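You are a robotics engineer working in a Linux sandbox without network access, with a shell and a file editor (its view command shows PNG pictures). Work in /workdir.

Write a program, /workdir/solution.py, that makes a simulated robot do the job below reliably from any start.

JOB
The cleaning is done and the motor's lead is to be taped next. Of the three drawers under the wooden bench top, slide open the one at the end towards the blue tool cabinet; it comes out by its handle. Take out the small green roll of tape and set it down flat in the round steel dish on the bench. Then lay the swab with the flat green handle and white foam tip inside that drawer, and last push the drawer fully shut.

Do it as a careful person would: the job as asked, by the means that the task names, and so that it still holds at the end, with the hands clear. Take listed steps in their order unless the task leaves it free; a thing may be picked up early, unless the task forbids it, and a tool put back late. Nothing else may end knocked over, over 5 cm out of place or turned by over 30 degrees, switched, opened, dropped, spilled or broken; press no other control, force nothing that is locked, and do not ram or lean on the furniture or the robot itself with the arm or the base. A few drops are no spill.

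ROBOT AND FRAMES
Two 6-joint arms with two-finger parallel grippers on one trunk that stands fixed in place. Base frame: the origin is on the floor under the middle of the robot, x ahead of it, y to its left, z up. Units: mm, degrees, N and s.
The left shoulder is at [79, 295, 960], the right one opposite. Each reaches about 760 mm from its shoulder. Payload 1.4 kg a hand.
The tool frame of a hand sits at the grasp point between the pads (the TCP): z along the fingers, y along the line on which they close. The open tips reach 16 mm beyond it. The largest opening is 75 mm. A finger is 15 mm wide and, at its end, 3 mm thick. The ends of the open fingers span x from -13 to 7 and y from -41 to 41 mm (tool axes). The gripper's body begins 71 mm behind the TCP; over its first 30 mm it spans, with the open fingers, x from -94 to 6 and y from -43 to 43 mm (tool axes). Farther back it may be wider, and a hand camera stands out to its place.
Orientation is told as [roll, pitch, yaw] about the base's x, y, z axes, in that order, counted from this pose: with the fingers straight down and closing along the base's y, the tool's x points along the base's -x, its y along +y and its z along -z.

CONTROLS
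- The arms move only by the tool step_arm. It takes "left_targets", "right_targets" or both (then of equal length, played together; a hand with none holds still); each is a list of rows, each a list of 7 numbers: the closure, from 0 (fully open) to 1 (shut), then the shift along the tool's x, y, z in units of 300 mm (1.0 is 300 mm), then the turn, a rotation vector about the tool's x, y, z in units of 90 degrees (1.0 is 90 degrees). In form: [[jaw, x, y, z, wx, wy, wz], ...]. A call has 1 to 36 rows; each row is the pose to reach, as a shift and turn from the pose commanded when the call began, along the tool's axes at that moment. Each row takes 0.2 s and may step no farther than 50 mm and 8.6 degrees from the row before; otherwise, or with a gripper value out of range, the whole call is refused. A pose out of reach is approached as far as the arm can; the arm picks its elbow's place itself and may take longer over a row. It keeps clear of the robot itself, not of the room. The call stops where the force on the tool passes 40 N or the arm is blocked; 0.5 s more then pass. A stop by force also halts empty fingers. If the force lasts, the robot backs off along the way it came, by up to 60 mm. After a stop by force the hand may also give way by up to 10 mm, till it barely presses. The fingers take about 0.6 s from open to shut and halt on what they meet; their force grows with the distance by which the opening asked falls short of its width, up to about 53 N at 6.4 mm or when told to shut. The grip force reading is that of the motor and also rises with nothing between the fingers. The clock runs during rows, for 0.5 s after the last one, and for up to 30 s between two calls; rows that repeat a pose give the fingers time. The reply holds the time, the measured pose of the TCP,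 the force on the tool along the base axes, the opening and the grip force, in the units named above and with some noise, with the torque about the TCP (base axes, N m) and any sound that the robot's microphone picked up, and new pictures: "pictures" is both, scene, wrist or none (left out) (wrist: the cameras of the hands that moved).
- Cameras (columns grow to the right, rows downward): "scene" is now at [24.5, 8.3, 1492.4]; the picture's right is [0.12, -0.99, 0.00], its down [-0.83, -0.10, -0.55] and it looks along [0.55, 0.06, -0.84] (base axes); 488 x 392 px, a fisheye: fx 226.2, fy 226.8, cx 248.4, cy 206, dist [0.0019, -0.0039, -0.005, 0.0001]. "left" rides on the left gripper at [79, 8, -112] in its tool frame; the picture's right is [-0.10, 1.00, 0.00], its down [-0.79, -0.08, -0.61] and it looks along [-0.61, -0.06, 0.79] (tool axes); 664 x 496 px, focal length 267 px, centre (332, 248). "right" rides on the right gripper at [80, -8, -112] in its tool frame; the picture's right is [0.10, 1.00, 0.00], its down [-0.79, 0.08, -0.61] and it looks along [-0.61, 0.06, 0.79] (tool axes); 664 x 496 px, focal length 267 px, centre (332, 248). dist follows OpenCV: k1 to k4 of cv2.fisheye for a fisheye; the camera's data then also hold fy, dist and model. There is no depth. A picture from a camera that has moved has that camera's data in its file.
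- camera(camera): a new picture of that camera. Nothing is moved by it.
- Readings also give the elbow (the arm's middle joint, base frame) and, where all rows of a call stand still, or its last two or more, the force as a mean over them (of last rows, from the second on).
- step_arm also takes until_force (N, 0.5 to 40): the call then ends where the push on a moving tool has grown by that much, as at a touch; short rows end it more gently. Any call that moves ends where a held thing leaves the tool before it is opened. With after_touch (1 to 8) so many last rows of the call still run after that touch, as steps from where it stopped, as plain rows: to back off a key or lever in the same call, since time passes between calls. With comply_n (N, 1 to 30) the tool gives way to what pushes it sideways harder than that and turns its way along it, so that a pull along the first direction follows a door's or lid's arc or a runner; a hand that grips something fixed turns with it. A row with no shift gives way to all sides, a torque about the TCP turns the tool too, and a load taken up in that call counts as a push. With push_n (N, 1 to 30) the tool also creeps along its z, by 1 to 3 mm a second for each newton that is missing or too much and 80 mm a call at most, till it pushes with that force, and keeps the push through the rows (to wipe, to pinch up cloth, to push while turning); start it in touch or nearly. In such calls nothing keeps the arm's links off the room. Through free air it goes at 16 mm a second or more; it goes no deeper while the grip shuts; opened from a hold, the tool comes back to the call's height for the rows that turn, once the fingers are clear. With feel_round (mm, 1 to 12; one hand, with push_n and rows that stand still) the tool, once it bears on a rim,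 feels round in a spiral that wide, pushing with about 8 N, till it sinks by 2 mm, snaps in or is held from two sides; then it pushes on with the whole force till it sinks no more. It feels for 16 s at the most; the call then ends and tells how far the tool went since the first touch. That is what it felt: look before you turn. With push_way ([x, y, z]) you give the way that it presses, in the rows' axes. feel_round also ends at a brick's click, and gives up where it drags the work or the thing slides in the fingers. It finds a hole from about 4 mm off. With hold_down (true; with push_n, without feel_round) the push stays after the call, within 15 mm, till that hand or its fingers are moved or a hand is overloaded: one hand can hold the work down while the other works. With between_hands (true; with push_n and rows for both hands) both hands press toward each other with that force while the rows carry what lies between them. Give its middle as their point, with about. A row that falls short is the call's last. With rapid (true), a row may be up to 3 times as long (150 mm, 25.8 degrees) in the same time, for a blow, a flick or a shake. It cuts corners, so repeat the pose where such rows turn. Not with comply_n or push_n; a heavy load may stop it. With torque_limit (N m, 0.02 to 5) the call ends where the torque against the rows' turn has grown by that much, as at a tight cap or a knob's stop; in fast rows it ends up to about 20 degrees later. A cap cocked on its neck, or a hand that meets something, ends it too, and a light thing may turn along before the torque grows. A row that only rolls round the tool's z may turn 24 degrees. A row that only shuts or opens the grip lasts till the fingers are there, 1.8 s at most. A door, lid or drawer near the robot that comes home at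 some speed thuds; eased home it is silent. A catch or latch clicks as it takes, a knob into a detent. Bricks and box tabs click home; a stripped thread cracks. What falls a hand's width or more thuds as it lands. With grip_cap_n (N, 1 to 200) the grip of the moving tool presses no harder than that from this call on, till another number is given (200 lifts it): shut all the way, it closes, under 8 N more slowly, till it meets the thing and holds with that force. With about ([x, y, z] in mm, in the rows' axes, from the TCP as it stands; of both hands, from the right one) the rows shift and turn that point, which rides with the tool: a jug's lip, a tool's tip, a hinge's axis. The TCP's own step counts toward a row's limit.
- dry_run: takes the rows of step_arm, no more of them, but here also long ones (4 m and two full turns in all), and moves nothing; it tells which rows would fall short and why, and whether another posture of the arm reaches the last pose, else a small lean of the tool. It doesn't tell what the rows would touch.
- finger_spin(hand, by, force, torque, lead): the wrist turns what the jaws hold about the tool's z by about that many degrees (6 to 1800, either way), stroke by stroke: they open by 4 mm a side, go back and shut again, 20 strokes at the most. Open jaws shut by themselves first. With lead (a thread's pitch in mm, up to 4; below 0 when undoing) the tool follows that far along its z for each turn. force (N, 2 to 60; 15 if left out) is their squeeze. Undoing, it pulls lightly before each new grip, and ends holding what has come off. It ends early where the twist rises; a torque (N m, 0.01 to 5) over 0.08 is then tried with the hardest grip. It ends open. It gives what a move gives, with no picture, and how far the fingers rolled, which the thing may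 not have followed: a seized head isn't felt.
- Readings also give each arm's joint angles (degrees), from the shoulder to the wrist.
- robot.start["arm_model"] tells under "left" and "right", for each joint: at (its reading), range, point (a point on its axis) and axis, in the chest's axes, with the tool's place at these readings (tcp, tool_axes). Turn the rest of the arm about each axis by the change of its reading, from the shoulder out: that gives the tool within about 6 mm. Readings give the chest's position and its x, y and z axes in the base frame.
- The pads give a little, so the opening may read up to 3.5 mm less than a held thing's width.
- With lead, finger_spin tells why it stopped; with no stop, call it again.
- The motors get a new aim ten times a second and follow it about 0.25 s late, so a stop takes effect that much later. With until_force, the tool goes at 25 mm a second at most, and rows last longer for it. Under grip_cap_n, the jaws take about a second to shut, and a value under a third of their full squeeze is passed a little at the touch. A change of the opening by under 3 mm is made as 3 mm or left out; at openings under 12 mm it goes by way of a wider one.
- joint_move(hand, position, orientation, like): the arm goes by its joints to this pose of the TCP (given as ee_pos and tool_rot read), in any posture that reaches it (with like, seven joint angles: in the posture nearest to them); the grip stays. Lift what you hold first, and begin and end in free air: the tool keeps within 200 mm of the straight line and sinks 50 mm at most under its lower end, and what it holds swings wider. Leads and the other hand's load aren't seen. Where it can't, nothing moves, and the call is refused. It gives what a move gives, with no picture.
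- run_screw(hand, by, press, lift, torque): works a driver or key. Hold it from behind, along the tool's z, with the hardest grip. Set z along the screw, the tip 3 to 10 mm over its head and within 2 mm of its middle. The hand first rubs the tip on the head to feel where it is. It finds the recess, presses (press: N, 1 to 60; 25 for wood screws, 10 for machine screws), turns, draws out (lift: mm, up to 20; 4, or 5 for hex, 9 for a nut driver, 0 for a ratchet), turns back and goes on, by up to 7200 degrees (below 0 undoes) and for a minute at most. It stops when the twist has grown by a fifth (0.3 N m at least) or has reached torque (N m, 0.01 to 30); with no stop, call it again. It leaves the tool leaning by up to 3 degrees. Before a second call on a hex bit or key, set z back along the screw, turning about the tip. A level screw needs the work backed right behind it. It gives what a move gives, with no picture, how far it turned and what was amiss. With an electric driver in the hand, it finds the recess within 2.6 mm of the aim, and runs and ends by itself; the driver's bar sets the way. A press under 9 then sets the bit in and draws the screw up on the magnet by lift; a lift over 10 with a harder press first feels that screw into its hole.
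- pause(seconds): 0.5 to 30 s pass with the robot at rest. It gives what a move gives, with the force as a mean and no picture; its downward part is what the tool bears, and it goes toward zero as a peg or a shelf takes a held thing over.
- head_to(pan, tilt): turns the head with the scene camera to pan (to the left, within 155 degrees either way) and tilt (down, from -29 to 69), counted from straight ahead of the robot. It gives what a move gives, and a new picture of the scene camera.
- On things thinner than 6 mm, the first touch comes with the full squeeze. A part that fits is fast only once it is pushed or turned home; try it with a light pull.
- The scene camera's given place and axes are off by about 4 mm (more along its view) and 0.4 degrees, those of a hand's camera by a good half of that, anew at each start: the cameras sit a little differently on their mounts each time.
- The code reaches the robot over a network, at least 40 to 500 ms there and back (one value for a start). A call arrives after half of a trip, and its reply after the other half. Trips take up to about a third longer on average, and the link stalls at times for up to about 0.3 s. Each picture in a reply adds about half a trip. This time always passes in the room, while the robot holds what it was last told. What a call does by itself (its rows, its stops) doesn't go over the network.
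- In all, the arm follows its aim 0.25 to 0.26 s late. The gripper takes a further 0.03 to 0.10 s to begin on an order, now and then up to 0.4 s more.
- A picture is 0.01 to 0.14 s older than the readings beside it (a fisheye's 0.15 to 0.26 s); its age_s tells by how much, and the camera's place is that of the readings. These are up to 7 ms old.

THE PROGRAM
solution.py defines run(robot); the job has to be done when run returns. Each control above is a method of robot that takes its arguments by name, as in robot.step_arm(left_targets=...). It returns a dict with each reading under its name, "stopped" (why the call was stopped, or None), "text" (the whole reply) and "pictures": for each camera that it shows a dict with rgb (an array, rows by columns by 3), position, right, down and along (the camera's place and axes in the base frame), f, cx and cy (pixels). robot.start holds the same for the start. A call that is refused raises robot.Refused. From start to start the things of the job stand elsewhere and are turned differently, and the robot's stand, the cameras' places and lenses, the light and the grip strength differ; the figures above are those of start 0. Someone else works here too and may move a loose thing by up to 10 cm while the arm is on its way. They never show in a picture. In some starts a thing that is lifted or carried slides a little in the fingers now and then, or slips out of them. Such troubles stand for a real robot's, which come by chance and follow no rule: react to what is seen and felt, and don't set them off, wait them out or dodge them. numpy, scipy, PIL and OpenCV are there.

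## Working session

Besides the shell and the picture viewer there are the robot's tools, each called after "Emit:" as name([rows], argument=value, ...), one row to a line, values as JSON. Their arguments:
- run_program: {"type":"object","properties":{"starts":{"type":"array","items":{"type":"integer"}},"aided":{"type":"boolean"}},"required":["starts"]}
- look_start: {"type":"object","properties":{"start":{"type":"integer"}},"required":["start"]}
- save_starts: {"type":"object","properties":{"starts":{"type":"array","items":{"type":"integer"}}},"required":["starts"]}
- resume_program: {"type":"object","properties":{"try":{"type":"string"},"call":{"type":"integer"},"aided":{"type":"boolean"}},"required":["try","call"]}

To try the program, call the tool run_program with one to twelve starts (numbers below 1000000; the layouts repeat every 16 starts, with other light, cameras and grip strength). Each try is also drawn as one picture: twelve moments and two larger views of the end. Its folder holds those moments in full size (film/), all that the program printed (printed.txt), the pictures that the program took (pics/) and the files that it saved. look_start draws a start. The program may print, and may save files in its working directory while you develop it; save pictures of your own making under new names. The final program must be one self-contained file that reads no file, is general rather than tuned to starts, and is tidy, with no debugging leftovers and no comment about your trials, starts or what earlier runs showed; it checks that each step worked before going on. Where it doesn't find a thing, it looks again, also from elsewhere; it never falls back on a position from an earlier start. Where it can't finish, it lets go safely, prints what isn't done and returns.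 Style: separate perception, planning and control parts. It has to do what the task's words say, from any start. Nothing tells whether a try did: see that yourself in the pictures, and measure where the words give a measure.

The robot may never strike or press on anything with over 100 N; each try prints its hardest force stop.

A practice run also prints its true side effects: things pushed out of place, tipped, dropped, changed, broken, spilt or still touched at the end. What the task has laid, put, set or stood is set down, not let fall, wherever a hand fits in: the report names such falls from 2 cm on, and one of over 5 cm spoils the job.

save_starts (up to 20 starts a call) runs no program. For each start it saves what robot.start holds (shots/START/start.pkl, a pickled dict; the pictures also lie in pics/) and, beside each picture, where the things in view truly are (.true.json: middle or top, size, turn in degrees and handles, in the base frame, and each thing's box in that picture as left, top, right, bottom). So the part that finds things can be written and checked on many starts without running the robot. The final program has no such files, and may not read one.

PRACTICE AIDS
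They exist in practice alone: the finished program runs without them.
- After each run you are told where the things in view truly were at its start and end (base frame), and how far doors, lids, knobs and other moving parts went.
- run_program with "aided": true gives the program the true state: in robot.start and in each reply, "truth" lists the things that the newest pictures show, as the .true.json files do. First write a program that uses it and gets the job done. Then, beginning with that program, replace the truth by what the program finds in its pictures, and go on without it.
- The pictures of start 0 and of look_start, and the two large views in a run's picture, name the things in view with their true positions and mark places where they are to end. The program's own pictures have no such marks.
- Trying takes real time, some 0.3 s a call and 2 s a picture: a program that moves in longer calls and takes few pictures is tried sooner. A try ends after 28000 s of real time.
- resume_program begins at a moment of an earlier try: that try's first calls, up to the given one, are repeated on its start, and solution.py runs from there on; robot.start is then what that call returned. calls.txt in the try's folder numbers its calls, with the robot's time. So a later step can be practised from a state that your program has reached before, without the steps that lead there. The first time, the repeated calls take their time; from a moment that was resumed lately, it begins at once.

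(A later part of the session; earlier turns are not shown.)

```bash
cd /workdir && cat src/30_plan.py
```

```text
# ======================================================================================
# Planning: clearances and paths
# ======================================================================================

TUCKED_RADIUS = 440.0


def tucked(azimuth):
    """A posture with the hand high and near its shoulder."""
    return np.array([azimuth, 8.0, 92.0, 76.0, 0.0, 0.0])


def parked(side, azimuth=130.0):
    return tucked(azimuth if side == "left" else -azimuth)


def box_distance(points, low, high):
    low, high = np.asarray(low, float), np.asarray(high, float)
    excess = np.abs(points - (low + high) / 2) - (high - low) / 2
    return np.linalg.norm(np.maximum(excess, 0), axis=-1) + np.minimum(excess.max(-1), 0)


def column_distance(sideways, above):
    """Distance to an upright body, from the distances to its side and to its top."""
    return (np.hypot(np.maximum(sideways, 0), np.maximum(above, 0))
            + np.minimum(np.maximum(sideways, above), 0))


def radial_distance(points, centre):
    return np.hypot(points[..., 0] - centre[0], points[..., 1] - centre[1])


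@dataclass(frozen=True)
class World:
    """What an arm has to keep clear of."""
    postures: dict
    bench: Bench = None
    opened: float = 0.0
    clutter: tuple = ()
    dish: np.ndarray = None
    mishaps: tuple = ()     # tool poses at which something went wrong

    def with_drawer_at(self, opened):
        shift = (self.opened - opened) * self.bench.inward
        return replace(self, opened=opened, clutter=(
            self.clutter[0], *(replace(patch, shift=shift) for patch in self.clutter[1:])))

    def mishap_costs(self, positions, axes):
        costs = np.zeros(positions.shape[:-1])
        for pose in self.mishaps:
            alike = np.einsum("...ij,ij->...", axes, pose.axes) > 1 + 2 * np.cos(np.radians(20.0))
            costs += 20.0 * (alike & (np.linalg.norm(positions - pose.position, axis=-1) < 40.0))
        return costs

    def furniture_distance(self, points, working=False):
        """Distance to the bench and its drawers. What works may touch the handle and the surfaces."""
        sink = 39.0 if working else 0.0
        local = self.bench.to_bench(points)
        left, right = self.bench.span
        front = DRAWER_FRONT - self.opened
        back = BENCH_EDGE + BENCH_DEPTH
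        boxes = [([left, BENCH_EDGE, BENCH_UNDERSIDE], [right, back, BENCH_TOP - sink]),
                 ([left + 20, DRAWER_FRONT, 0], [right - 20, back, BENCH_UNDERSIDE]),
                 ([left, BENCH_CLEAR_DEPTH, 0], [right, back, 1300])]
        bars = [(-self.bench.end * DRAWER_PITCH * k, 0.0) for k in (1, 2)]
        bars += [] if working else [(0.0, -self.opened)]
        boxes += [([u - HANDLE_HALF - 6, v - 6, HANDLE_Z - 6],
                   [u + HANDLE_HALF + 6, v + DRAWER_FRONT, HANDLE_Z + 6]) for u, v in bars]
        if self.opened > 0:
            outer, inner, low = DRAWER_HALF, DRAWER_INNER_HALF, DRAWER_BOTTOM
            boxes += [([-outer, front, low], [outer, front + DRAWER_PANEL, DRAWER_RIM]),
                      ([-outer, front, low], [-inner, DRAWER_FRONT, DRAWER_RIM]),
                      ([inner, front, low], [outer, DRAWER_FRONT, DRAWER_RIM]),
                      ([-outer, front, low], [outer, DRAWER_FRONT, DRAWER_FLOOR - sink])]
        return np.min([box_distance(local, *box) for box in boxes], 0)

    def things_distance(self, points):
        distance = np.full(points.shape[:-1], np.inf)
        for patch in self.clutter:
            distance = np.minimum(distance, patch.distance(points))
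        if self.dish is not None:
            rise = np.clip((points[..., 2] - BENCH_TOP) / DISH_HEIGHT, 0, 1)
            wall = DISH_FLOOR_RADIUS + rise * (DISH_RADIUS - DISH_FLOOR_RADIUS)
            distance = np.minimum(distance, column_distance(
                np.abs(radial_distance(points, self.dish) - wall) - 1,
                points[..., 2] - BENCH_TOP - DISH_HEIGHT))
        return distance

    def robot_distance(self, side, points):
        """Distance to the trunk and to the other arm."""
        other = SIDES[side == "left"]
        distances = [box_distance(points, *PLATE),
                     radial_distance(points, MAST_AT) - MAST_RADIUS,
                     column_distance(radial_distance(points, (0, 0)) - STAND_RADIUS,
                                     points[..., 2] - PLATE[0][2])]
        distances += [column_distance(radial_distance(points, base) - 50.0,
                                      np.abs(points[..., 2] - 930.0) - 70.0)
                      for base in SHOULDER.values()]
        centres, radii = body_balls(other, self.postures[other])
        large = radii > 4.0
        centres, radii = centres[large], np.maximum(radii[large], 20.0)
        squares = ((points**2).sum(-1)[..., None] - 2 * points @ centres.T + (centres**2).sum(-1))
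        distances.append((np.sqrt(np.maximum(squares, 0)) - radii - 10.0).min(-1))
        return np.min(distances, 0)

    def unseen_distance(self, side, points):
        """Distance to the rest of the room: away from the bench, an arm stays drawn in."""
        left, right = self.bench.span
        in_work_place = -box_distance(self.bench.to_bench(points), [left - 200, -650, 0],
                                      [right + 200, BENCH_DEPTH, 2500])
        return np.maximum(in_work_place, TUCKED_RADIUS - radial_distance(points, SHOULDER[side]))

    def clearances(self, side, postures, opening=FULL_OPENING, load=None, working=False):
        """Least distances of the arm, of the fingers and of a held thing to anything else."""
        joints, positions, axes = arm_frames(side, postures)
        links, link_radii = arm_balls(joints)
        hand, hand_radii = place_balls(hand_balls(side), positions, axes)
        body = np.concatenate([links[:, 3:], hand], 1)
        body_radii = np.concatenate([link_radii[3:], hand_radii])
        far, far_radii = body[:, 10:], body_radii[10:]
        to_upper_arm = (np.linalg.norm(far[:, :, None] - links[:, None, :6], axis=-1)
                        - far_radii[:, None] - link_radii[:6]).min((1, 2))

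        def least(points, radii, may_touch):
            distance = np.minimum(self.robot_distance(side, points), self.things_distance(points))
            if self.bench is not None:
                distance = np.min([distance, self.furniture_distance(points, may_touch),
                                   self.unseen_distance(side, points)], 0)
            return (distance - radii).min(1)

        arm = np.minimum(least(body, body_radii, False), to_upper_arm)
        fingers = least(*place_balls(finger_balls(opening), positions, axes), working)
        held = np.full(len(arm), np.inf)
        if load is not None:
            held = least(*place_balls(load, positions, axes), working)
        return arm, fingers, held


@dataclass(frozen=True)
class Router:
    """Finds clear ways for one arm."""
    world: World
    side: str
    opening: float = FULL_OPENING
    load: np.ndarray = None
    margin: float = 32.0

    def clearance(self, postures):
        return np.min(self.world.clearances(self.side, postures, self.opening, self.load), 0)

    @staticmethod
    def between(start, end):
        count = int(np.abs(end - start).max() / 2.0) + 2
        return np.linspace(start, end, count)

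    def is_clear(self, path, ends):
        """Whether a path keeps the margin; next to its ends it may be as tight as they are."""
        needed = np.full(len(path), self.margin)
        for posture, room in ends:
            away = np.abs(path - posture).max(1)
            needed = np.minimum(needed, room - 3.0 + 0.5 * away)
        return bool(np.all(self.clearance(path) >= needed))

    def straight(self, poses):
        """Postures along straight lines through poses, or None where one is out of reach."""
        parts = []
        for start, end in zip(poses, poses[1:]):
            distance, angle = start.gap(end)
            count = int(max(distance / 10.0, angle / 2.0)) + 2
            postures, room = solve_postures(self.side, *start.towards(end, np.linspace(0, 1, count)))
            tightest = room[1:-1].min(initial=np.inf)
            if tightest < min(6.0, *room[[0, -1]]) - 0.5 or np.abs(np.diff(postures, axis=0)).max() > 20:
                return None
            parts.append(postures)
        return np.vstack(parts)

    def direct(self, start, goal, ends):
        """A clear path that is straight for the tool or for the joints, perhaps higher up, or None."""
        first, last = pose_at(self.side, start), pose_at(self.side, goal)
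        level = max(first.position[2], last.position[2])
        for lift in (None, 0.0, 50.0, 120.0):
            raised = [] if lift is None else [
                pose.shifted(UP * (level + lift - pose.position[2])) for pose in (first, last)]
            if all(room_at(self.side, pose) > 6.0 for pose in raised):
                path = self.straight([first, *raised, last])
                if path is not None and self.is_clear(path, ends):
                    return path
            corners = bounded([start, *(bounded(posture_for(self.side, pose), 32.0) for pose in raised), goal])
            path = np.vstack([self.between(a, b) for a, b in zip(corners, corners[1:])])
            if self.is_clear(path, ends):
                return path
        return None

    def route(self, start, goal):
        """A clear path of postures: direct, by way of a tucked posture, or on a detour."""
        ends = [(posture, self.clearance(posture)[0]) for posture in (start, goal)]
        for stops in ([], [tucked(goal[0])], [tucked(start[0])]):
            corners = [start, *stops, goal]
            legs = [self.direct(a, b, ends) for a, b in zip(corners, corners[1:])]
            if all(leg is not None for leg in legs):
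                return np.vstack(legs)
        return self.detour(start, goal, ends)

    def detour(self, start, goal, ends):
        """Grows a tree from each end until they meet, then cuts the corners."""
        random = np.random.default_rng(0)
        low = np.maximum(np.minimum(start, goal) - 50, POSTURE_MIN + 4)
        high = np.minimum(np.maximum(start, goal) + 50, POSTURE_MAX - 4)
        low[2] = max(low[2], 25.0)
        trees = [[[start]], [[goal]]]

        def nearest(tree, posture):
            return min(tree, key=lambda branch: np.linalg.norm(branch[-1] - posture))

        def joins(a, b):
            return self.is_clear(self.between(a, b), ends)

        for count in range(900):
            grown, other = trees[count % 2], trees[1 - count % 2]
            aim = random.uniform(low, high)
            branch = nearest(grown, aim)
            step = branch[-1] + unit(aim - branch[-1]) * random.uniform(8.0, 45.0)
            step = np.clip(step, low, high)
            if not joins(branch[-1], step):
                continue
            grown.append(branch + [step])
            opposite = nearest(other, step)
            if joins(step, opposite[-1]):
                corners = branch + [step] + opposite[::-1]
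                return self.shortened(corners[::-1] if count % 2 else corners, joins, random)
        return None

    def shortened(self, corners, joins, random):
        path = np.vstack([self.between(a, b) for a, b in zip(corners, corners[1:])])
        for _ in range(60):
            i, j = np.sort(random.integers(0, len(path), 2))
            if j - i > 2 and joins(path[i], path[j]):
                path = np.vstack([path[:i], self.between(path[i], path[j]), path[j + 1:]])
        return path


# ======================================================================================
# Planning: the drawer
# ======================================================================================

HANDLE_OPENING, HANDLE_DEPTH, HANDLE_BACK_OFF, HANDLE_LOOK = 44.0, 4.0, 40.0, 70.0
TRAVELS, FULL_TRAVEL = (310.0, 290.0, 270.0, 250.0, 230.0), 324.0


def look_distance(opened):
    """How far from the handle a hand looks at it; an open drawer leaves less room."""
    return np.interp(opened, (0.0, 200.0), (HANDLE_LOOK, HANDLE_BACK_OFF))


@dataclass(frozen=True)
class Stroke:
    """A grip on the handle, told for the shut drawer, and how far out it is to leave the drawer."""
    side: str
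    shut: Pose
    goal: float

    def pose(self, bench, opened):
        return self.shut.shifted(-opened * bench.inward)


def stroke_scores(world, side, positions, axes, goal):
    """The least room and clearance of grips on the handle, as they come, slide and leave."""
    stops = [(opened, 0.0) for opened in np.linspace(world.opened, goal, 5)]
    stops += [(opened, look_distance(opened)) for opened in (world.opened, goal)]
    score = np.full(len(axes), np.inf)
    for opened, back in stops:
        moved = positions - opened * world.bench.inward - back * axes[:, :, 2]
        postures, room = solve_postures(side, moved, axes)
        live = (room > 5.0) & (score > 0)
        score[~live] = -1.0
        if live.any():
            arm, fingers, _ = replace(world, opened=opened).clearances(
                side, postures[live], HANDLE_OPENING, working=True)
            score[live] = np.min([score[live], room[live], arm - 14.0, 5.0 * fingers], 0)
    return score


def clears_stand(bench, opened):
    front = np.linspace(-1, 1, 9)[:, None] * [DRAWER_HALF, 0, 0] + [0, DRAWER_FRONT - opened, 0]
    return radial_distance(bench.to_base(front), (0, 0)).min() > STAND_RADIUS + 40


def plan_stroke(world, goals):
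    """A grip on the handle that goes with the drawer to one of the goals, the farther the better."""
    bench = world.bench
    tilt, roll, swing = np.array(list(product(range(35, 80, 5), (-90, 90), range(-50, 51, 10))), float).T
    axes = tool_axes(bench.heading, tilt) @ turn("z", roll) @ turn("y", swing)
    positions = bench.handle(0.0) + HANDLE_DEPTH * axes[:, :, 2]
    along_bar = axes @ CAMERA_AXIS @ bench.axes[:, 0]
    flaws = (0.1 * np.abs(swing) + 0.3 * np.abs(tilt - 60) + 20.0 * along_bar**2
             + world.mishap_costs(positions, axes))
    best = (-np.inf, None)
    for side, goal in product(SIDES, (goal for goal in goals if clears_stand(bench, goal))):
        score = stroke_scores(world, side, positions, axes, goal)
        beyond = positions + (18.0 - min(world.opened, goal)) * bench.inward - 12.0 * UP
        spare = solve_postures(side, beyond, axes)[1]
        merit = (np.minimum(score, 20.0) + 1.5 * np.minimum(spare, 5.0)
                 + 0.25 * abs(goal - world.opened) - flaws)
        merit = np.where(score > 0, merit, -np.inf)
        index = merit.argmax()
        if merit[index] > best[0]:
            best = merit[index], Stroke(side, Pose(positions[index], axes[index]), goal)
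    if best[1] is None:
        raise Setback("no arm can slide the drawer")
    return best[1]


# ======================================================================================
# Planning: taking things and setting them down
# ======================================================================================
< truncated lines 317-354 >
...n(headings), 3))
        self.headings = headings
        self.axes = tool_axes(headings[:, None], TILTS)
        self.positions = self.places[:, None] - self.axes @ thing.gripped_at
        surface = self.places[:, 2:] - thing.rest
        self.positions[..., 2] += np.maximum(surface + 1.0 - self.lowest(finger_balls(self.opening)), 0)
        shortfall = np.maximum(surface + 2.0 - self.lowest(hand_balls("left")), 0)
        self.positions[..., 2] += shortfall
        self.cost, self.hover = map(np.array, zip(*(self.rate(side) for side in SIDES)))
        self.cost += np.reshape(costs, (-1, 1)) + 0.06 * shortfall**2
        self.cost += world.mishap_costs(self.positions, self.axes)
        self.cost[:, (TILTS < thing.least_tilt) | (shortfall > (30.0 if self.is_goal else 2.0))] = np.inf

    def lowest(self, balls):
        return (self.axes[..., 2, :] @ balls[:, :3].T - balls[:, 3]).min(-1) + self.positions[..., 2]

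    def rise(self, indices, height):
        """Shifts from tool poses to above them; on the bench top the hand also draws back."""
        on_top = self.places[indices // len(TILTS), 2:] > BENCH_TOP
        ahead = self.axes.reshape(-1, 3, 3)[indices, :, 2] * [1, 1, 0]
        return height * UP - 0.7 * max(height - STRAIGHT_RISE, 0) * on_top * ahead

    def rate(self, side):
        positions, axes = self.positions.reshape(-1, 3), self.axes.reshape(-1, 3, 3)
        postures, room = solve_postures(side, positions, axes)
        cost = (tightness(room, 24.0) + 0.06 * np.abs(np.tile(TILTS, len(self.places)))
                + 0.015 * np.abs(postures[:, 4:]).sum(1))
        hover = np.zeros(len(cost))
        live = np.flatnonzero(room > 3.0)
        for height in (0.0, STRAIGHT_RISE, *HOVERS):
            if not len(live):
                break
            rise = self.rise(live, height)
            postures, room = solve_postures(side, positions[live] + rise, axes[live])
            working = height <= STRAIGHT_RISE
            arm, fingers, _ = self.world.clearances(side, postures, self.opening, working=working)
            held = self.held_clearance(live, rise, working)
            clear = (room > 1.0) & (arm > 1.0) & (fingers > -3.0) & (held > -3.0)
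            if working:
                cost[live] += (tightness(arm, 26.0) + tightness(fingers + 3.0, 13.0)
                               + 0.5 * np.maximum((self.margin or 0.0) - held, 0))
            if height == STRAIGHT_RISE and not self.is_goal:
                cost[live] += 25.0 * np.maximum(0.9 - self.share_seen(live, rise), 0)
            ready = clear & (not working) & (np.min([arm, fingers, held], 0) > 22.0)
            ready[ready] = self.share_seen(live[ready], rise[ready]) >= (0.5 if self.is_goal else 0.8)
            hover[live[ready]] = height
            live = live[clear & ~ready]
        shape = self.positions.shape[:2]
        return np.where(hover > 0, cost + 0.02 * hover, np.inf).reshape(shape), hover.reshape(shape)

    def spread(self, points, indices):
        """Points of the thing at the places of these tool poses."""
        place = indices // len(TILTS)
        return self.places[place, None] + points @ np.swapaxes(turn("z", self.headings[place]), 1, 2)

    def held_clearance(self, indices, rise, working):
        if not self.is_goal:
            return np.full(len(indices), np.inf)
        points = self.spread(self.thing.balls[:, :3], indices) + rise[:, None]
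        distance = np.minimum(self.world.furniture_distance(points, working),
                              self.world.things_distance(points))
        return (distance - self.thing.balls[:, 3]).min(1)

    def share_seen(self, indices, rise):
        """How much of the marks the hand's camera sees past the furniture and the hand's load."""
        if self.marks is None or not len(indices):
            return np.ones(len(indices))
        axes = self.axes.reshape(-1, 3, 3)[indices]
        camera = (self.positions.reshape(-1, 3)[indices] + rise + axes @ CAMERA_AT)[:, None]
        sight = self.spread(self.marks, indices) - camera
        local = sight @ axes
        angle = np.degrees(np.arctan2(-local[..., 0], local[..., 2]))
        seen = (angle > -2.0) & (angle < (21.0 if self.is_goal else 50.0))
        at_rim = np.clip((DRAWER_RIM - camera[..., 2]) / np.minimum(sight[..., 2], -1.0), 0, 1)
        u, v, z = np.moveaxis(self.world.bench.to_bench(camera + at_rim[..., None] * sight), -1, 0)
        past_walls = ((np.abs(u) < DRAWER_INNER_HALF - 4.0) & (v < BENCH_EDGE)
                      & (v > DRAWER_FRONT + DRAWER_PANEL + 4.0 - self.world.opened))
        return (seen & (past_walls | (z > BENCH_TOP))).mean(1)

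    def cheapest(self, surcharge):
        """The station that costs least, with a surcharge by arm, place and tilt."""
        total = self.cost + surcharge
        side, place, tilt = np.unravel_index(total.argmin(), total.shape)
        index = np.array([place * len(TILTS) + tilt])
        hover = self.rise(index, self.hover[side, place, tilt])[0]
        peeks = np.outer(np.arange(self.thing.headroom, hover[2], 8.0), UP)
        peek = next((rise for rise in peeks if self.share_seen(index, rise)[0] > 0.85), hover)
        tool = Pose(self.positions[place, tilt], self.axes[place, tilt])
        return Station(SIDES[side], tool, TILTS[tilt], self.places[place], hover, peek,
                       self.is_goal, total.min())


def taking_stations(world, thing, pose):
    """A long thing may be gripped a little off its middle, or askew: the pads turn it straight."""
    if thing.is_round:
        return Stations(world, thing, pose.position, HEADINGS)
    along, askew, about = np.array(list(product((-10.0, 0.0, 10.0), range(-24, 25, 12), (0, 180)))).T
    return Stations(world, thing, pose.position + np.outer(along, pose.axes[:, 0]),
                    heading_of(pose.axes[:, 0]) + askew + about, 0.02 * askew**2 + 0.04 * along**2)


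def dish_stations(world):
    """In the middle of the dish if it can be, else nearer to the robot."""
    nearer, headings = np.array(list(product((0.0, 5.0, 10.0), HEADINGS))).T
    shoulder = min(SHOULDER.values(), key=lambda base: radial_distance(base, world.dish))
    places = (world.dish + np.outer(nearer, direction(heading_of(shoulder - world.dish)))
              + (DISH_FLOOR + TAPE.rest) * UP)
    rim = circle(DISH_RADIUS, DISH_HEIGHT - DISH_FLOOR - TAPE.rest, 16)
    return Stations(world, TAPE, places, headings, 0.3 * nearer, margin=5.0, landmark=rim)


def drawer_floor(world, thing, step):
    """A grid of places for a thing on the part of the drawer's floor that is pulled out."""
    front = DRAWER_FRONT + DRAWER_PANEL - world.opened
    grid = product(np.arange(-160.0, 161.0, step), np.arange(front + 48, -30.0, step))
    return world.bench.to_base(np.reshape([(u, v, DRAWER_FLOOR + thing.rest) for u, v in grid], (-1, 3)))


def free_space(world, thing, places, headings):
    points = places[:, None] + thing.balls[:, :3] @ np.swapaxes(turn("z", headings), 1, 2)
    distance = np.minimum(world.furniture_distance(points, True), world.things_distance(points))
    return (distance - thing.balls[:, 3]).min(1)


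def drawer_stations(world, thing):
    """On the freest parts of the drawer's floor."""
    grid = drawer_floor(world, thing, 15.0)
    places = np.repeat(grid, len(HEADINGS) // 2, 0)
    headings = np.tile(HEADINGS[HEADINGS < 180], len(grid)) + world.bench.heading
    free = np.minimum(free_space(world, thing, places, headings), 36.0)
    free = np.where(free > 3.0, free + np.random.default_rng(0).uniform(0, 10, len(free)), -np.inf)
    best = np.union1d(*(np.argsort(0.5 * np.maximum(radial_distance(places, base) - 540.0, 0) - free)[:50]
                        for base in SHOULDER.values()))
    return Stations(world, thing, np.tile(places[best], (2, 1)),
                    np.concatenate([headings[best], headings[best] + 180]), margin=36.0)


def resting_places(world, thing):
    """Free places in sight on the bench top, near each arm and near both; for the tape also in the drawer."""
    left, right = world.bench.span
    grid = product(np.arange(left + 75, right - 74, 45.0), np.arange(BENCH_EDGE + 46, 340.0, 45.0))
    on_top = world.bench.to_base([(u, v, BENCH_TOP + thing.rest) for u, v in grid])
    surfaces = [(on_top[world.clutter[0].is_in_sight(on_top, 70.0)], 7, 25.0)]
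    surfaces += [(drawer_floor(world, thing, 12.0), 2, 9.0)] if thing.is_round else []
    chosen = []
    for places, count, margin in surfaces:
        free = np.min([free_space(world, thing, places, np.full(len(places), heading))
                       for heading in (0.0, 45.0, 90.0, 135.0)], 0)
        places = places[free > margin]
        reaches = [radial_distance(places, base) for base in SHOULDER.values()]
        for miss in (*(np.abs(reach - 450.0) for reach in reaches), np.maximum(*reaches)):
            chosen += list(places[np.argsort(miss)[:count]])
    return np.unique(np.reshape(chosen, (-1, 3)), axis=0)


class Itinerary:
    """How a thing gets to its goal: with one grip if that does well, else by way of rests,
    where another grip or the other arm takes over."""

    def __init__(self, world, thing):
        world = replace(world, postures={side: parked(side) for side in SIDES})
        self.world, self.thing = world, thing
        goal = dish_stations(world) if thing is TAPE else drawer_stations(world, thing)
        self.ends = [(goal, np.zeros((len(goal.places), 1)))]

    def slant_costs(self, taken_at):
        """By the tool's tilt at taking and at setting down."""
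        slant = np.abs(np.subtract.outer(taken_at, TILTS)) / self.thing.most_slant
        return np.where(slant <= 1.0, 14.0 * slant**2, np.inf)

    def costs_in_hand(self):
        """The cost still to come, by the arm that holds the thing and the tilt it was taken at."""
        setting = np.min([(stations.cost + onward).min(1) for stations, onward in self.ends], 0)
        return (self.slant_costs(TILTS) + setting[:, None, :]).min(2)

    def add_rests(self):
        places, count = resting_places(self.world, self.thing), len(HEADINGS)
        if len(self.ends) > 1 or not len(places):
            return
        rests = Stations(self.world, self.thing, np.repeat(places, count, 0), np.tile(HEADINGS, len(places)))
        alike = count if self.thing.is_round else 2
        for _ in range(2):
            taking = (rests.cost + self.costs_in_hand()[:, None]).min((0, 2)).reshape(len(places), alike, -1)
            onward = np.broadcast_to(taking.min(1, keepdims=True), taking.shape)
            self.ends[1:] = [(rests, REST_COST + onward.reshape(-1, 1))]

    def settle(self, choose):
        station = choose()
        if station.cost > REST_COST + 22.0:
            self.add_rests()
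            station = choose()
        return station if np.isfinite(station.cost) else None

    def taking(self, pose):
        """The station at which to take the thing where it lies, or None."""
        takes = taking_stations(self.world, self.thing, pose)
        return self.settle(lambda: takes.cheapest(self.costs_in_hand()[:, None]))

    def setting(self, side, taken_at):
        """The station at which to set the thing down, or None."""
        surcharge = np.where(np.array(SIDES) == side, 0, np.inf)[:, None, None] + self.slant_costs(taken_at)
        return self.settle(lambda: min((stations.cheapest(surcharge + onward) for stations, onward in self.ends),
                                       key=lambda station: station.cost))


def plan_access(world, thing, pose, station):
    """A stroke after which a thing in the drawer is clearly easier to take than at the station, or None."""
    least, stroke = station.cost - 5.0 if station else np.inf, None
    if pose.position[2] > DRAWER_RIM or least < AWKWARD_COST:
        return None
    for goal in (FULL_TRAVEL, max(world.opened - 35.0, min(TRAVELS))):
        moved = pose.shifted((world.opened - goal) * world.bench.inward)
        other = abs(goal - world.opened) > 10.0 and Itinerary(world.with_drawer_at(goal), thing).taking(moved)
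        if other and other.cost < least:
            with suppress(Setback):
                stroke, least = plan_stroke(world, [goal]), other.cost
    return stroke


def within_reach(side, tool, slack=0.0):
    """The pose drawn back by at most the slack, and then tilted further, until the arm reaches it."""
    back = direction(heading_of(SHOULDER[side] - tool.position))
    for more in np.arange(0.0, 20.0):
        drawn = min(2.0 * more, slack)
        pose = Pose(tool.position + drawn * back,
                    rotation_matrix((more - drawn / 2.0) * np.cross(UP, back)) @ tool.axes)
        if room_at(side, pose) > 3.0:
            return pose
    return tool


def taking_pose(station, planned, sighting):
    """The station's tool pose, carried over from the thing's planned pose to where it is sighted."""
    spin = sighting.pose.axes @ planned.axes.T
    return within_reach(station.side, Pose(
        sighting.pose.position + spin @ (station.tool.position - planned.position),
        sighting.skew @ spin @ station.tool.axes))


def setting_pose(station, thing, hold, shift, skew, slack):
    """The tool pose at which a held thing just meets the surface at the station's place, as shifted."""
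    axes = station.tool.axes
    lowest = (Pose(np.zeros(3), axes).place(hold.place(thing.balls[:, :3]))[:, 2] - thing.balls[:, 3]).min()
    position = station.place - axes @ hold.position
    position[2] = max(station.place[2] - thing.rest - lowest, station.tool.position[2])
    return within_reach(station.side, Pose(position + shift, skew @ axes), slack)


def above_dish(station, aim):
    """The pose over the aim in which the tape clears the rim and the camera still looks down on it."""
    camera = station.tool.place(CAMERA_AT)[2] - BENCH_TOP
    rise = max(DISH_HEIGHT + 12.0, DISH_HEIGHT + 30.0 - camera)
    return within_reach(station.side, aim.shifted(rise * UP), 6.0)


def plan_lookout(world, place):
    """An arm and a posture in which its camera looks at a place from well above it."""
    choices = np.array(list(product(HEADINGS, (20.0, 35.0, 50.0), (0.0, 70.0, 140.0), (900.0, 980.0))))
    heading, tilt, back, height = choices.T
    axes = tool_axes(heading, tilt)
    positions = place * [1, 1, 0] - back[:, None] * direction(heading) + np.outer(height, UP)
    sight_lines = np.einsum("ni,nij->nj", place - positions, axes) - CAMERA_AT
    off_centre = np.abs(np.degrees(np.arctan2(-sight_lines[:, 0], sight_lines[:, 2])) - 15.0)
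    best = (np.inf, None)
    for side in SIDES:
        postures, room = solve_postures(side, positions, axes)
        clear = (room > 15.0) & (np.min(world.clearances(side, postures), 0) > 35.0)
        cost = np.where(clear, off_centre + 0.05 * back + 0.05 * np.abs(postures[:, 5]), np.inf)
        if cost.min() < best[0]:
            best = cost.min(), (side, postures[cost.argmin()])
    return best[1]
```

```bash
cd /workdir && sed -n 314,358p src/30_plan.py; cat src/50_control.py
```

```text
# ======================================================================================
# Planning: taking things and setting them down
# ======================================================================================
# The tool comes straight down on a place, with its fingers closing on a level line. A
# thing keeps its angle to the tool, so it is set down at about the tilt it was taken at.

TILTS = np.arange(-30.0, 66.0, 5.0)
HEADINGS = np.arange(0.0, 360.0, 15.0)
STRAIGHT_RISE, HOVERS = 35.0, (70.0, 90.0, 110.0, 130.0)
RELEASE_GAP = 7.0      # by which the fingers part to let go
REST_COST, AWKWARD_COST = 12.0, 60.0


def tightness(room, ample):
    """A cost that sets in below an ample room and grows ever faster towards none."""
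    return 18.0 * np.maximum(1 - room / ample, 0)**2


@dataclass(frozen=True)
class Station:
    """Where an arm takes a thing or sets it down, and the shifts to its first and last look before."""
    side: str
    tool: Pose
    tilt: float
    place: np.ndarray
    hover: np.ndarray
    peek: np.ndarray
    is_goal: bool
    cost: float         # of all that is still to come for the thing


class Stations:
    """The cost of working at each of some places and headings, by arm, place and tilt."""

    def __init__(self, world, thing, places, headings, costs=0.0, margin=None, landmark=None):
        """With a margin, which is wanted round the thing, they are its goal; else it is taken there."""
        self.world, self.thing, self.margin = world, thing, margin
        self.is_goal = margin is not None
        self.marks = landmark if self.is_goal else thing.marks
        self.opening = thing.width + RELEASE_GAP if self.is_goal else thing.opening
        self.places = np.broadcast_to(places, (len(headings), 3))
        self.headings = headings
        self.axes = tool_axes(headings[:, None], TILTS)
        self.positions = self.places[:, None] - self.axes @ thing.gripped_at
        surface = self.places[:, 2:] - thing.rest


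# ======================================================================================
# Control
# ======================================================================================
# The joints are soft and stick: each comes to rest short of its command, by an amount
# that depends on which way it was turning. Commands therefore lead the aim.

LEAD_FORWARD = np.array([0.3, 0.55, 0.45, 0.4, 0.25, 0.3])
LEAD_BACKWARD = np.array([0.3, 0.9, 1.0, 0.4, 0.25, 0.3])
LEAD_AGAINST_SAG = np.array([0.0, -0.9, -1.0, 0.0, 0.0, 0.0])
GRIP_FORCE = 30.0
MOST_ROWS = 36


class Arm:
    """One arm: turns poses into rows and keeps track of what it was told and where it is."""

    def __init__(self, robot, side):
        self.robot, self.side = robot, side
        self.reply = robot.start
        self.command = self.pose
        self.command_is_known = False
        self.opening_asked = FULL_OPENING
        self.way_out = []       # poses through which it leaves the tight place it is in

    def reading(self, name):
        return self.reply[f"{self.side}_{name}"]

    @property
    def pose(self):
        angles = Rotation.from_euler("xyz", self.reading("tool_rot"), degrees=True)
        return Pose(np.array(self.reading("ee_pos")), angles.as_matrix() @ FINGERS_DOWN)

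    @property
    def posture(self):
        return posture_for(self.side, self.pose)

    @property
    def opening(self):
        return self.reading("opening")

    @property
    def is_loaded(self):
        return self.opening_asked == 0 and self.opening > 4.0

    def grips(self, width):
        return self.is_loaded and width - 6.0 < self.opening < width + 4.0

    def is_pressing(self, way):
        return bool(np.dot(self.reading("wrist_force"), way) < -9.0)

    def rows(self, poses):
        closure = float(np.clip(1 - self.opening_asked / FULL_OPENING, 0, 1))
        back = self.command.axes.T
        return [[closure, *map(float, back @ (pose.position - self.command.position) / 300.0),
                 *map(float, rotation_vector(back @ pose.axes) / 90.0)] for pose in poses]

    def send(self, poses, **options):
        """One call through these poses; tells whether it was stopped on the way."""
        self.reply = self.robot.step_arm(**{f"{self.side}_targets": self.rows(poses)},
                                         pictures="none", **options)
        if "out of reach" in self.reply["text"]:
            self.command_is_known = False
            if self.pose.gap(poses[-1])[0] > 25.0:
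                self.command = self.pose
                raise Setback(f"the {self.side} arm does not reach")
        if "left the tool" in (self.reply["stopped"] or ""):
            self.opening_asked = max(self.opening, 20.0)
        self.command = self.pose if self.reply["stopped"] else poses[-1]
        return bool(self.reply["stopped"])

    def follow(self, poses):
        """Goes through poses, a row each, in as few calls as may be."""
        while poses:
            count = min(MOST_ROWS, len(poses))
            while count > 1 and max(self.command.gap(pose)[1] for pose in poses[:count]) > 150:
                count -= 1
            if self.send(poses[:count]):
                nearly_there = self.pose.gap(poses[count - 1])[0] < 20.0
                if not (nearly_there and "blocked" in self.reply["stopped"]):
                    raise Setback(f"the {self.side} arm was stopped on its way")
            poses = poses[count:]

    def line_to(self, goal, step):
        distance, angle = self.command.gap(goal)
        count = int(max(distance / step, angle / 6.0)) + 1
        return [Pose(*pair) for pair in zip(*self.command.towards(goal, np.arange(1, count + 1) / count))]

    def slide(self, goal, step=20.0):
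        self.follow(self.line_to(goal, step))

    def press(self, goal, force, step=3.0):
        """Goes slowly towards a goal, as far as it reaches, until it meets with that much more force."""
        def is_reached(pose):
            posture = posture_for(self.side, pose)
            return np.abs(posture - bounded(posture)).max() < 1.0

        poses = list(takewhile(is_reached, self.line_to(goal, step)))[:MOST_ROWS]
        if poses:
            self.send(poses, until_force=force)

    def travel(self, path, step=36.0):
        """Follows a path of postures, rather above than below it, starting and ending gently."""
        path = np.vstack([posture_for(self.side, self.command), bounded(path[1:] + LEAD_AGAINST_SAG)])
        _, positions, axes = arm_frames(self.side, path)
        shifts = np.linalg.norm(np.diff(positions, axis=0), axis=1) / step
        turns = np.linalg.norm(rotation_vector(np.swapaxes(axes[:-1], 1, 2) @ axes[1:]), axis=1)
        swings = np.abs(np.diff(path, axis=0)).max(1)
        progress = np.append(0, np.cumsum(np.max([shifts, turns / 7.5, swings / 9.0], 0) + 1e-9))
        paces = np.ones(int(progress[-1]) + 3)
        paces[[0, -1]] = 0.4
        marks = np.cumsum(paces) / paces.sum() * progress[-1]
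        rows = np.stack([np.interp(marks, progress, joint) for joint in path.T], 1)
        _, positions, axes = arm_frames(self.side, rows)
        self.follow([Pose(*pair) for pair in zip(positions, axes)])

    def settle_command(self):
        """In free air, tells the arm a pose outright, so that its command is known again."""
        if not self.command_is_known:
            pose, self.command_is_known = self.pose, True
            with suppress(self.robot.Refused):
                self.reply = self.robot.joint_move(
                    hand=self.side, position=self.reading("ee_pos"),
                    orientation=self.reading("tool_rot"), like=self.reading("joint angles"))
                self.command = pose

    def lead(self, goal):
        """The command that brings each joint to where it is at the goal."""
        aim, now = posture_for(self.side, goal), self.posture
        commanded = posture_for(self.side, self.command)
        sense = np.sign(aim - now)
        least = np.where(sense > 0, LEAD_FORWARD, LEAD_BACKWARD)
        push = sense * np.clip(sense * (commanded - now), least, 2.5 * least)
        return pose_at(self.side, bounded(np.where(np.abs(aim - now) > 0.08, aim + push, commanded)))

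    def reach(self, goal, within=1.5, height_within=4.0, step=15.0):
        """Goes straight to a pose nearby and corrects until the arm reads it."""
        for _ in range(4):
            miss = goal.position - self.pose.position
            if np.hypot(*miss[:2]) < within and abs(miss[2]) < height_within and self.pose.gap(goal)[1] < 2.5:
                return
            self.slide(self.lead(goal), step)

    def creep(self, goal, way, beyond, step=7.0):
        """Goes along a way to a goal, and a little beyond, until the hand is held up.

        Returns how far before the goal that was, or None if it met nothing."""
        def short():
            return (goal.position - self.pose.position) @ way

        stalls = 0
        while stalls < 2:
            before = short()
            if before < -beyond:
                return None
            advance = max(step, before - 12.0) + 0.6 * step * stalls
            if self.send(self.line_to(self.lead(goal.shifted((advance - before) * way)), 10.0)):
                break
            stalls = stalls + 1 + self.is_pressing(way) if before - short() < 0.25 * step else 0
        return short()

    def ease_off(self):
        """Takes the press off what the hand bears on."""
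        self.slide(self.pose)

    def set_opening(self, opening):
        self.opening_asked = opening
        self.send([self.command] * 3, grip_cap_n=GRIP_FORCE)

    def back_out(self):
        while self.way_out:
            self.slide(self.lead(self.way_out.pop()), 15.0)
```

```bash
cd /workdir && cat src/60_job.py
```

```text
# ======================================================================================
# The job
# ======================================================================================

AJAR, SHUT_GAP = 40.0, 2.5


@dataclass(frozen=True)
class Grip:
    """A thing in a hand: its pose in the tool frame, and where and how it was taken."""
    thing: Thing
    hold: Pose
    station: Station
    shift: np.ndarray
    skew: np.ndarray

    @property
    def balls(self):
        return np.c_[self.hold.place(self.thing.balls[:, :3]), self.thing.balls[:, 3]]


class Job:
    def __init__(self, robot):
        self.robot = robot
        self.arms = {side: Arm(robot, side) for side in SIDES}
        self.cast = np.zeros(3)
        self.bench = None
        self.opened = 0.0
        self.clutter = ()           # that of the bench top comes first, then that of the drawer
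        self.decoys = []            # places of what looked like the tape while the drawer was shut
        self.dish = None
        self.mishaps = ()
        self.grip = None
        self.tried = []             # places at which a thing was sought in vain
        self.lost_at = []           # where the hand was when a thing slipped out of it
        self.lies_badly = False     # a close look showed the tape in the dish, but not flat
        self.home_push = 15.0       # grows with each try to shut the drawer
        self.shut_sight = None      # the stroke of the hand that saw the drawer shut, and what it saw

    # ---------------------------------------------------------------- moving about

    @property
    def world(self):
        return World({side: arm.posture for side, arm in self.arms.items()}, self.bench, self.opened,
                     self.clutter, self.dish, self.mishaps)

    def go(self, arm, posture):
        load = self.grip.balls if self.grip and arm.is_loaded else None
        opening = max(arm.opening, arm.opening_asked)
        for margin in (32.0, 16.0):
            path = Router(self.world, arm.side, opening, load, margin).route(arm.posture, posture)
            if path is not None:
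                return arm.travel(path)
        raise Setback(f"the {arm.side} arm has no clear way")

    def park(self, azimuth=130.0):
        for arm in self.arms.values():
            arm.back_out()
        for side, arm in self.arms.items():
            if np.abs(arm.posture - parked(side, azimuth)).max() > 6.0:
                self.go(arm, parked(side, azimuth))
            arm.settle_command()

    def insist(self, step, tries):
        """Repeats a step until it tells that its aim is met."""
        reason = "the step does not come to an end"
        for _ in range(tries):
            try:
                if step():
                    return
            except (Setback, self.robot.Refused) as setback:
                reason = str(setback)
        raise Setback(reason)

    def withdraw(self):
        """Sets down what a hand still holds and draws the arms in, as far as that can be done."""
        with suppress(Setback, self.robot.Refused):
            if self.holder():
                self.put_back(self.holder())
        with suppress(Setback, self.robot.Refused):
            if self.holder():
                self.lower_and_release(self.holder(), self.holder().pose.shifted(-150.0 * UP), 150.0)
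        with suppress(Setback, self.robot.Refused):
            self.park()

    # ---------------------------------------------------------------- looking

    def head_picture(self, pan, tilt):
        return self.robot.head_to(pan=float(pan), tilt=float(tilt))["pictures"]["scene"]

    def head_view(self, picture):
        return scene_view(picture, self.cast, self.world.postures)

    def hand_picture(self, arm):
        return self.robot.camera(camera=arm.side)["pictures"][arm.side]

    def hand_view(self, arm):
        return hand_view(self.hand_picture(arm), arm.pose, arm.opening)

    def survey(self):
        """Finds the bench, and at which of its ends the blue cabinet stands."""
        views = []
        for azimuth, pans in ((130.0, (0, 75, -75)), (60.0, (150, -150)), (95.0, (-40, 40, 115, -115))):
            self.park(azimuth)
            pictures = [self.head_picture(pan, 45) for pan in pans]
            self.cast = self.cast if views else colour_cast(pictures)
            views += [self.head_view(picture) for picture in pictures]
            bench = find_bench(views)
            cabinet = bench and find_cabinet(views, bench)
            if cabinet is not None:
                self.bench = sharpen_bench(views, bench_towards(bench, cabinet))
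                self.clutter = (bench_clutter(views, self.bench),)
                self.decoys = [pose.position for pose in find_likenesses(TAPE, views, self.bench, strictness=0.6)]
                dbg("DECOYS", self.decoys)
                return True
        raise Setback("the bench or the blue cabinet is not to be seen")

    def vantage_views(self):
        """Views of the work place: from the head, with the arms here and there, then from the hands."""
        pan = heading_of(self.bench.to_base([-50.0 * self.bench.end, 60.0, 0.0]))
        for azimuth, aside in ((130.0, 0.0), (130.0, 35.0), (130.0, -35.0), (90.0, 0.0)):
            self.park(azimuth)
            yield self.head_view(self.head_picture(pan + aside, 55))
        places = self.bench.to_base([[0.0, 130.0 - self.opened, DRAWER_FLOOR], [0.0, 200.0, BENCH_TOP],
                                     [-250.0 * self.bench.end, 200.0, BENCH_TOP]])
        for place in [*self.lost_at, *places]:
            self.park()
            lookout = plan_lookout(self.world, place)
            if lookout:
                arm = self.arms[lookout[0]]
                self.go(arm, lookout[1])
                yield self.hand_view(arm).hide_horizon()

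    def locate(self, thing):
        """Finds a thing and the dish anew, with all that lies around them."""
        def tries_at(pose):
            return sum(radial_distance(pose.position, place) < 30.0 for place in self.tried)

        views, found, dish = [], [], None
        for view in self.vantage_views():
            views.append(view)
            if len(views) == 1:
                self.opened = find_opening(view, self.bench, self.opened) or self.opened
                dbg("OPENED", self.opened)
            dish = dish or find_dish([view], self.bench)
            self.dish = dish.position if dish else self.dish
            found += find_thing(thing, view, self.bench, self.opened, self.decoys if thing is TAPE else [self.dish])
            if min(map(tries_at, found), default=2) < 2 and (dish or thing is not TAPE):
                break
        if not found or self.dish is None:
            raise Setback(f"the {'dish' if found else thing.name} is not to be seen")
        pose = min(found, key=tries_at)
        patches = (bench_clutter(views, self.bench).without([self.dish], DISH_RADIUS + 36.0),
                   *drawer_clutter(views, self.bench, self.opened))
        self.clutter = tuple(patch.without(pose.place(thing.balls[:, :3]), 26.0) for patch in patches)
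        return pose

    def is_in_place(self, thing, pose):
        if thing is TAPE:
            return radial_distance(pose.position, self.dish) < TAPE_RADIUS and not self.lies_badly
        return pose.position[2] < DRAWER_RIM

    # ---------------------------------------------------------------- the drawer

    def sight_handle(self, stroke):
        """Brings a hand before the handle; tells by how much that lies off for this hand."""
        arm = self.arms[stroke.side]
        look = stroke.pose(self.bench, self.opened).backed(look_distance(self.opened))
        self.park()
        arm.opening_asked = FULL_OPENING
        self.go(arm, posture_for(arm.side, look))
        arm.reach(look, within=4.0, height_within=8.0)
        handle = Pose(self.bench.handle(self.opened), self.bench.axes)
        seen = sight(self.hand_view(arm), arm.pose, front_outline, Sighting(handle), spin=1.0)
        if seen is None:
            raise Setback("the drawer's handle is not where it should be")
        dbg("HANDLE", (seen.pose.position - handle.position) @ self.bench.axes, rotation_vector(seen.skew))
        return seen.pose.position - handle.position

    def grip_handle(self, stroke):
        arm, shift = self.arms[stroke.side], self.sight_handle(stroke)
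        self.shut_sight = self.shut_sight or (stroke, shift)
        aim = stroke.pose(self.bench, self.opened).shifted(shift)
        arm.opening_asked = HANDLE_OPENING
        arm.reach(aim.backed(HANDLE_BACK_OFF), within=2.5)
        arm.way_out = [aim.backed(HANDLE_BACK_OFF)]
        arm.reach(aim.backed(20.0), within=4.0)
        for force in (16.0, 20.0, 24.0):
            if (aim.position - arm.pose.position) @ aim.axes[:, 2] > 1.0:
                arm.press(arm.lead(aim.backed(-3.0)), force)
        arm.set_opening(0.0)
        return arm

    def slide_drawer(self, stroke):
        """Takes the drawer by its handle to the stroke's goal and lets go of it.

        An arm that would be stretched at home leaves the last of the way to another grip."""
        self.mishaps += (stroke.shut,)
        arm, inward = self.grip_handle(stroke), self.bench.inward
        home = arm.pose.shifted(self.opened * inward)
        try:
            self.drag(arm, home.shifted(-(stroke.goal or min(self.opened, AJAR)) * inward))
            if not stroke.goal and (self.opened < 2 * AJAR or room_at(arm.side, home) > 8.0):
                self.ease_home(arm)
        finally:
            self.opened = max((home.position - arm.pose.position) @ inward, 0.0)
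            arm.ease_off()
            arm.set_opening(HANDLE_OPENING)
            arm.way_out = [arm.pose.backed(HANDLE_BACK_OFF).shifted(4.0 * UP)]

    def drag(self, arm, goal):
        for _ in range(5):
            if not arm.grips(2 * HANDLE_RADIUS):
                raise Setback("the fingers do not hold the drawer's handle")
            left = (goal.position - arm.pose.position) @ self.bench.inward
            if abs(left) < 8.0:
                return
            arm.slide(arm.lead(goal.shifted((np.clip(left, -110, 110) - left) * self.bench.inward)), 15.0)
        if abs(left) > 50.0:
            raise Setback("the drawer sticks")

    def ease_home(self, arm):
        """Presses on slowly until the drawer gives way no further."""
        inward = self.bench.inward
        for more in (0.0, 3.0, 6.0, 6.0, 6.0):
            before = arm.pose
            arm.press(arm.command.shifted(50.0 * inward), self.home_push + more, 1.4)
            if more and (arm.pose.position - before.position) @ inward < 1.0:
                break
        self.home_push = min(self.home_push + 5.0, 26.0)

    def open_drawer(self):
        self.move_drawer(plan_stroke(self.world, TRAVELS))
        return True

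    def move_drawer(self, stroke):
        dbg("STROKE", stroke.side, stroke.goal)
        self.clutter = self.clutter[:1]
        self.slide_drawer(stroke)
        self.mishaps = self.mishaps[:-1]

    def shut_drawer(self):
        """Pushes the drawer in; tells whether it is shut, as seen from where it was first seen shut."""
        self.park()
        self.clutter = self.clutter[:1]
        self.slide_drawer(plan_stroke(self.world, [0.0, self.opened / 2]))
        if self.opened > 25.0:
            raise Setback("the drawer is still ajar")
        self.opened = 0.0
        stroke, shift = self.shut_sight
        self.opened = max((shift - self.sight_handle(stroke)) @ self.bench.inward, 0.0)
        dbg("SHUT", self.opened)
        if self.opened > SHUT_GAP:
            raise Setback("the drawer is still ajar")
        return True

    # ---------------------------------------------------------------- the loose things

    def holder(self):
        """The arm that holds a thing, or None."""
        arm = self.grip and self.arms[self.grip.station.side]
        return arm if arm and arm.is_loaded else None

    def check_hold(self):
        if not self.holder():
            raise Setback(f"the {self.grip.thing.name} slipped out of the fingers")

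    def bring(self, thing):
        """Moves a thing one leg towards its place; tells whether it is seen to lie there."""
        if not self.holder():
            if self.grip:
                self.lost_at = [np.append(self.arms[self.grip.station.side].pose.position[:2], BENCH_TOP)]
            self.grip = None
            pose = self.locate(thing)
            dbg("LOCATED", thing.name, pose.position, heading_of(pose.axes[:, 0]), self.dish)
            if self.is_in_place(thing, pose):
                return True
            self.park()
            station = Itinerary(self.world, thing).taking(pose)
            stroke = plan_access(self.world, thing, pose, station)
            if stroke:
                self.move_drawer(stroke)
                return False
            self.tried.append(pose.position)
            if station is None:
                raise Setback(f"no arm can take the {thing.name} to its place")
            self.take(thing, pose, station)
        arm = self.holder()
        arm.back_out()
        station = Itinerary(self.world, thing).setting(arm.side, self.grip.station.tilt)
        if station is None:
            self.mishaps += (self.grip.station.tool,)
            self.put_back(arm)
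            raise Setback(f"the {arm.side} arm cannot bring the {thing.name} to its place")
        dbg("PUT", station)
        if station.is_goal and thing is TAPE:
            return self.set_in_dish(arm, station)
        self.set_down(arm, station)
        return False

    def sight_thing(self, arm, thing, expected, doubt):
        view = self.hand_view(arm)
        for lean in (0.0, 14.0):
            seen = sight(view, arm.pose, thing.outline, expected, doubt, thing.spin, lean)
            if seen and seen.pose.position[2] > expected.pose.position[2] - 22.0:
                dbg("SEEN", thing.name, seen.pose.position, heading_of(seen.pose.axes[:, 0]), rotation_vector(seen.skew))
                return seen
        raise Setback(f"the {thing.name} is not where it was")

    def take(self, thing, pose, station):
        """Sights a thing from above, comes down on it and grips it."""
        dbg("TAKE", station)
        arm = self.arms[station.side]
        arm.opening_asked = thing.opening
        self.go(arm, posture_for(arm.side, station.tool.shifted(station.hover)))
        self.mishaps += (station.tool,)
        seen = self.sight_thing(arm, thing, Sighting(pose), 1.0)
        aim, self.tried = taking_pose(station, pose, seen), []
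        if radial_distance(aim.position, station.tool.position) > 10.0:
            arm.reach(aim.shifted(station.hover), within=6.0, height_within=15.0)
        arm.way_out = [aim.shifted(station.hover)]
        for _ in range(4):
            arm.reach(aim.shifted(station.peek), within=2.0, height_within=6.0)
            seen = self.sight_thing(arm, thing, seen, 0.6)
            aim = taking_pose(station, pose, seen)
            if radial_distance(aim.position + station.peek, arm.pose.position) < 5.0:
                break
        above = aim.shifted(thing.headroom * UP)
        arm.reach(above, within=5.0, height_within=10.0)
        arm.way_out = [aim.shifted(station.hover), above]
        short = arm.creep(aim, -UP, beyond=10.0)
        offset = seen.as_seen_from(arm.pose).relative_to(arm.pose).position
        dbg("OFFSET", short, offset)
        if abs(offset[1]) > (thing.opening - thing.width) / 2 + 3.0 or (short or 0.0) > thing.rest + 3.0:
            raise Setback(f"the fingers came down beside the {thing.name}")
        if arm.is_pressing(-UP):
            arm.ease_off()
        arm.set_opening(0.0)
        if not arm.grips(thing.width):
            arm.set_opening(thing.opening)
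            raise Setback(f"the fingers missed the {thing.name}")
        lying = turn("z", heading_of(station.tool.axes[:, 1]) - 90.0)
        hold = Pose(offset * [1, 0, 1], station.tool.axes.T @ lying)
        self.grip = Grip(thing, hold, station, seen.pose.position - pose.position, seen.skew)
        self.mishaps, self.lost_at, self.lies_badly = self.mishaps[:-1], [], False

    def carry(self, arm, pose):
        self.check_hold()
        self.go(arm, posture_for(arm.side, within_reach(arm.side, pose, 25.0)))
        self.check_hold()
        arm.way_out = [arm.pose]

    def put_back(self, arm):
        arm.back_out()
        self.set_down(arm, self.grip.station)

    def set_down(self, arm, station):
        """Sets the held thing down; near where it was taken, the hand is read as much amiss as there."""
        grip = self.grip
        near = np.linalg.norm(station.place - grip.station.place) < 200.0
        shift, skew = (grip.shift, grip.skew) if near else (np.zeros(3), np.eye(3))
        aim = setting_pose(station, grip.thing, grip.hold, shift, skew, 15.0)
        self.carry(arm, aim.shifted(station.hover))
        self.mishaps += (station.tool,)
        arm.reach(within_reach(arm.side, aim.shifted(STRAIGHT_RISE * UP), 10.0), within=4.0, height_within=8.0)
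        arm.way_out.append(arm.pose)
        self.lower_and_release(arm, aim, 30.0)
        self.mishaps = self.mishaps[:-1]

    def lower_and_release(self, arm, aim, doubt):
        """Lowers the held thing until it is borne, which has to be about at the aim, and lets go."""
        self.check_hold()
        short = arm.creep(aim, -UP, beyond=doubt + 10.0)
        dbg("LOWERED", short)
        if short is None or short > doubt:
            raise Setback(f"the {self.grip.thing.name} did not come to rest at its place")
        arm.ease_off()
        arm.set_opening(self.grip.thing.width + RELEASE_GAP + 4.0)
        self.grip = None
        arm.back_out()

    def sight_dish(self, arm, expected):
        """The dish, or None; the same picture tells how the tape now sits in the hand."""
        picture, tool = self.hand_picture(arm), arm.pose
        hold = sight_held(hand_view(picture, tool, arm.opening), tool, tape_outline, self.grip.hold)
        self.grip = replace(self.grip, hold=hold or self.grip.hold)
        load = self.grip.hold.place(TAPE_SOLID)
        seen = search_dish(hand_view(picture, tool, arm.opening, load), tool, expected)
        dbg("DISH", hold and (hold.position, rotation_vector(tool.axes @ hold.axes)), seen and (seen.pose.position, rotation_vector(seen.skew)))
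        return seen

    def follow_dish(self, arm, seen):
        """Takes up where the dish has been moved to."""
        dish = seen and seen.pose
        for parks in (False, True):
            if parks and not dish:
                self.park()
            dish = dish or find_dish([self.head_view(self.head_picture(heading_of(self.dish), 50))], self.bench)
        if dish is None:
            raise Setback("the dish is not where it was")
        self.dish = np.append(dish.position[:2], BENCH_TOP)

    def set_in_dish(self, arm, station):
        """Sets the tape down in the dish, unless that has moved; tells whether it is seen to lie there."""
        seen = Sighting(Pose(self.dish, np.eye(3)))
        slack = 12.0 - radial_distance(station.place, self.dish)

        def aim():
            return setting_pose(station, TAPE, self.grip.hold, seen.pose.position - self.dish, seen.skew, slack)

        self.carry(arm, aim().shifted(station.hover))
        self.mishaps += (station.tool,)
        for look in range(5):
            seen = self.sight_dish(arm, seen)
            if seen is None or radial_distance(seen.pose.position, self.dish) > 40.0:
                arm.back_out()
                self.follow_dish(arm, seen)
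                return False
            above = above_dish(station, aim())
            if look and radial_distance(above.position, arm.pose.position) < 6.0:
                break
            arm.reach(above, within=2.5, height_within=6.0)
        arm.way_out = [within_reach(arm.side, aim().shifted(station.hover), 25.0), arm.pose]
        self.lower_and_release(arm, aim(), 14.0)
        verdict = tape_in_dish(self.hand_view(arm), arm.pose, seen)
        self.lies_badly = verdict is False
        return bool(verdict)


def run(robot):
    job = Job(robot)
    steps = [("find the drawer", job.survey, 2),
             ("open the drawer", job.open_drawer, 4),
             ("set the tape in the dish", lambda: job.bring(TAPE), 12),
             ("lay the swab in the drawer", lambda: job.bring(SWAB), 12),
             ("shut the drawer", job.shut_drawer, 6)]
    try:
        while steps:
            job.insist(*steps[0][1:])
            steps.pop(0)
        outcome = "Done: the tape is in the dish, and the swab is in the shut drawer."
    except Setback as setback:
        outcome = f"Gave up because {setback}. Not done: {'; '.join(step[0] for step in steps)}."
    job.withdraw()
    print(outcome)
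```

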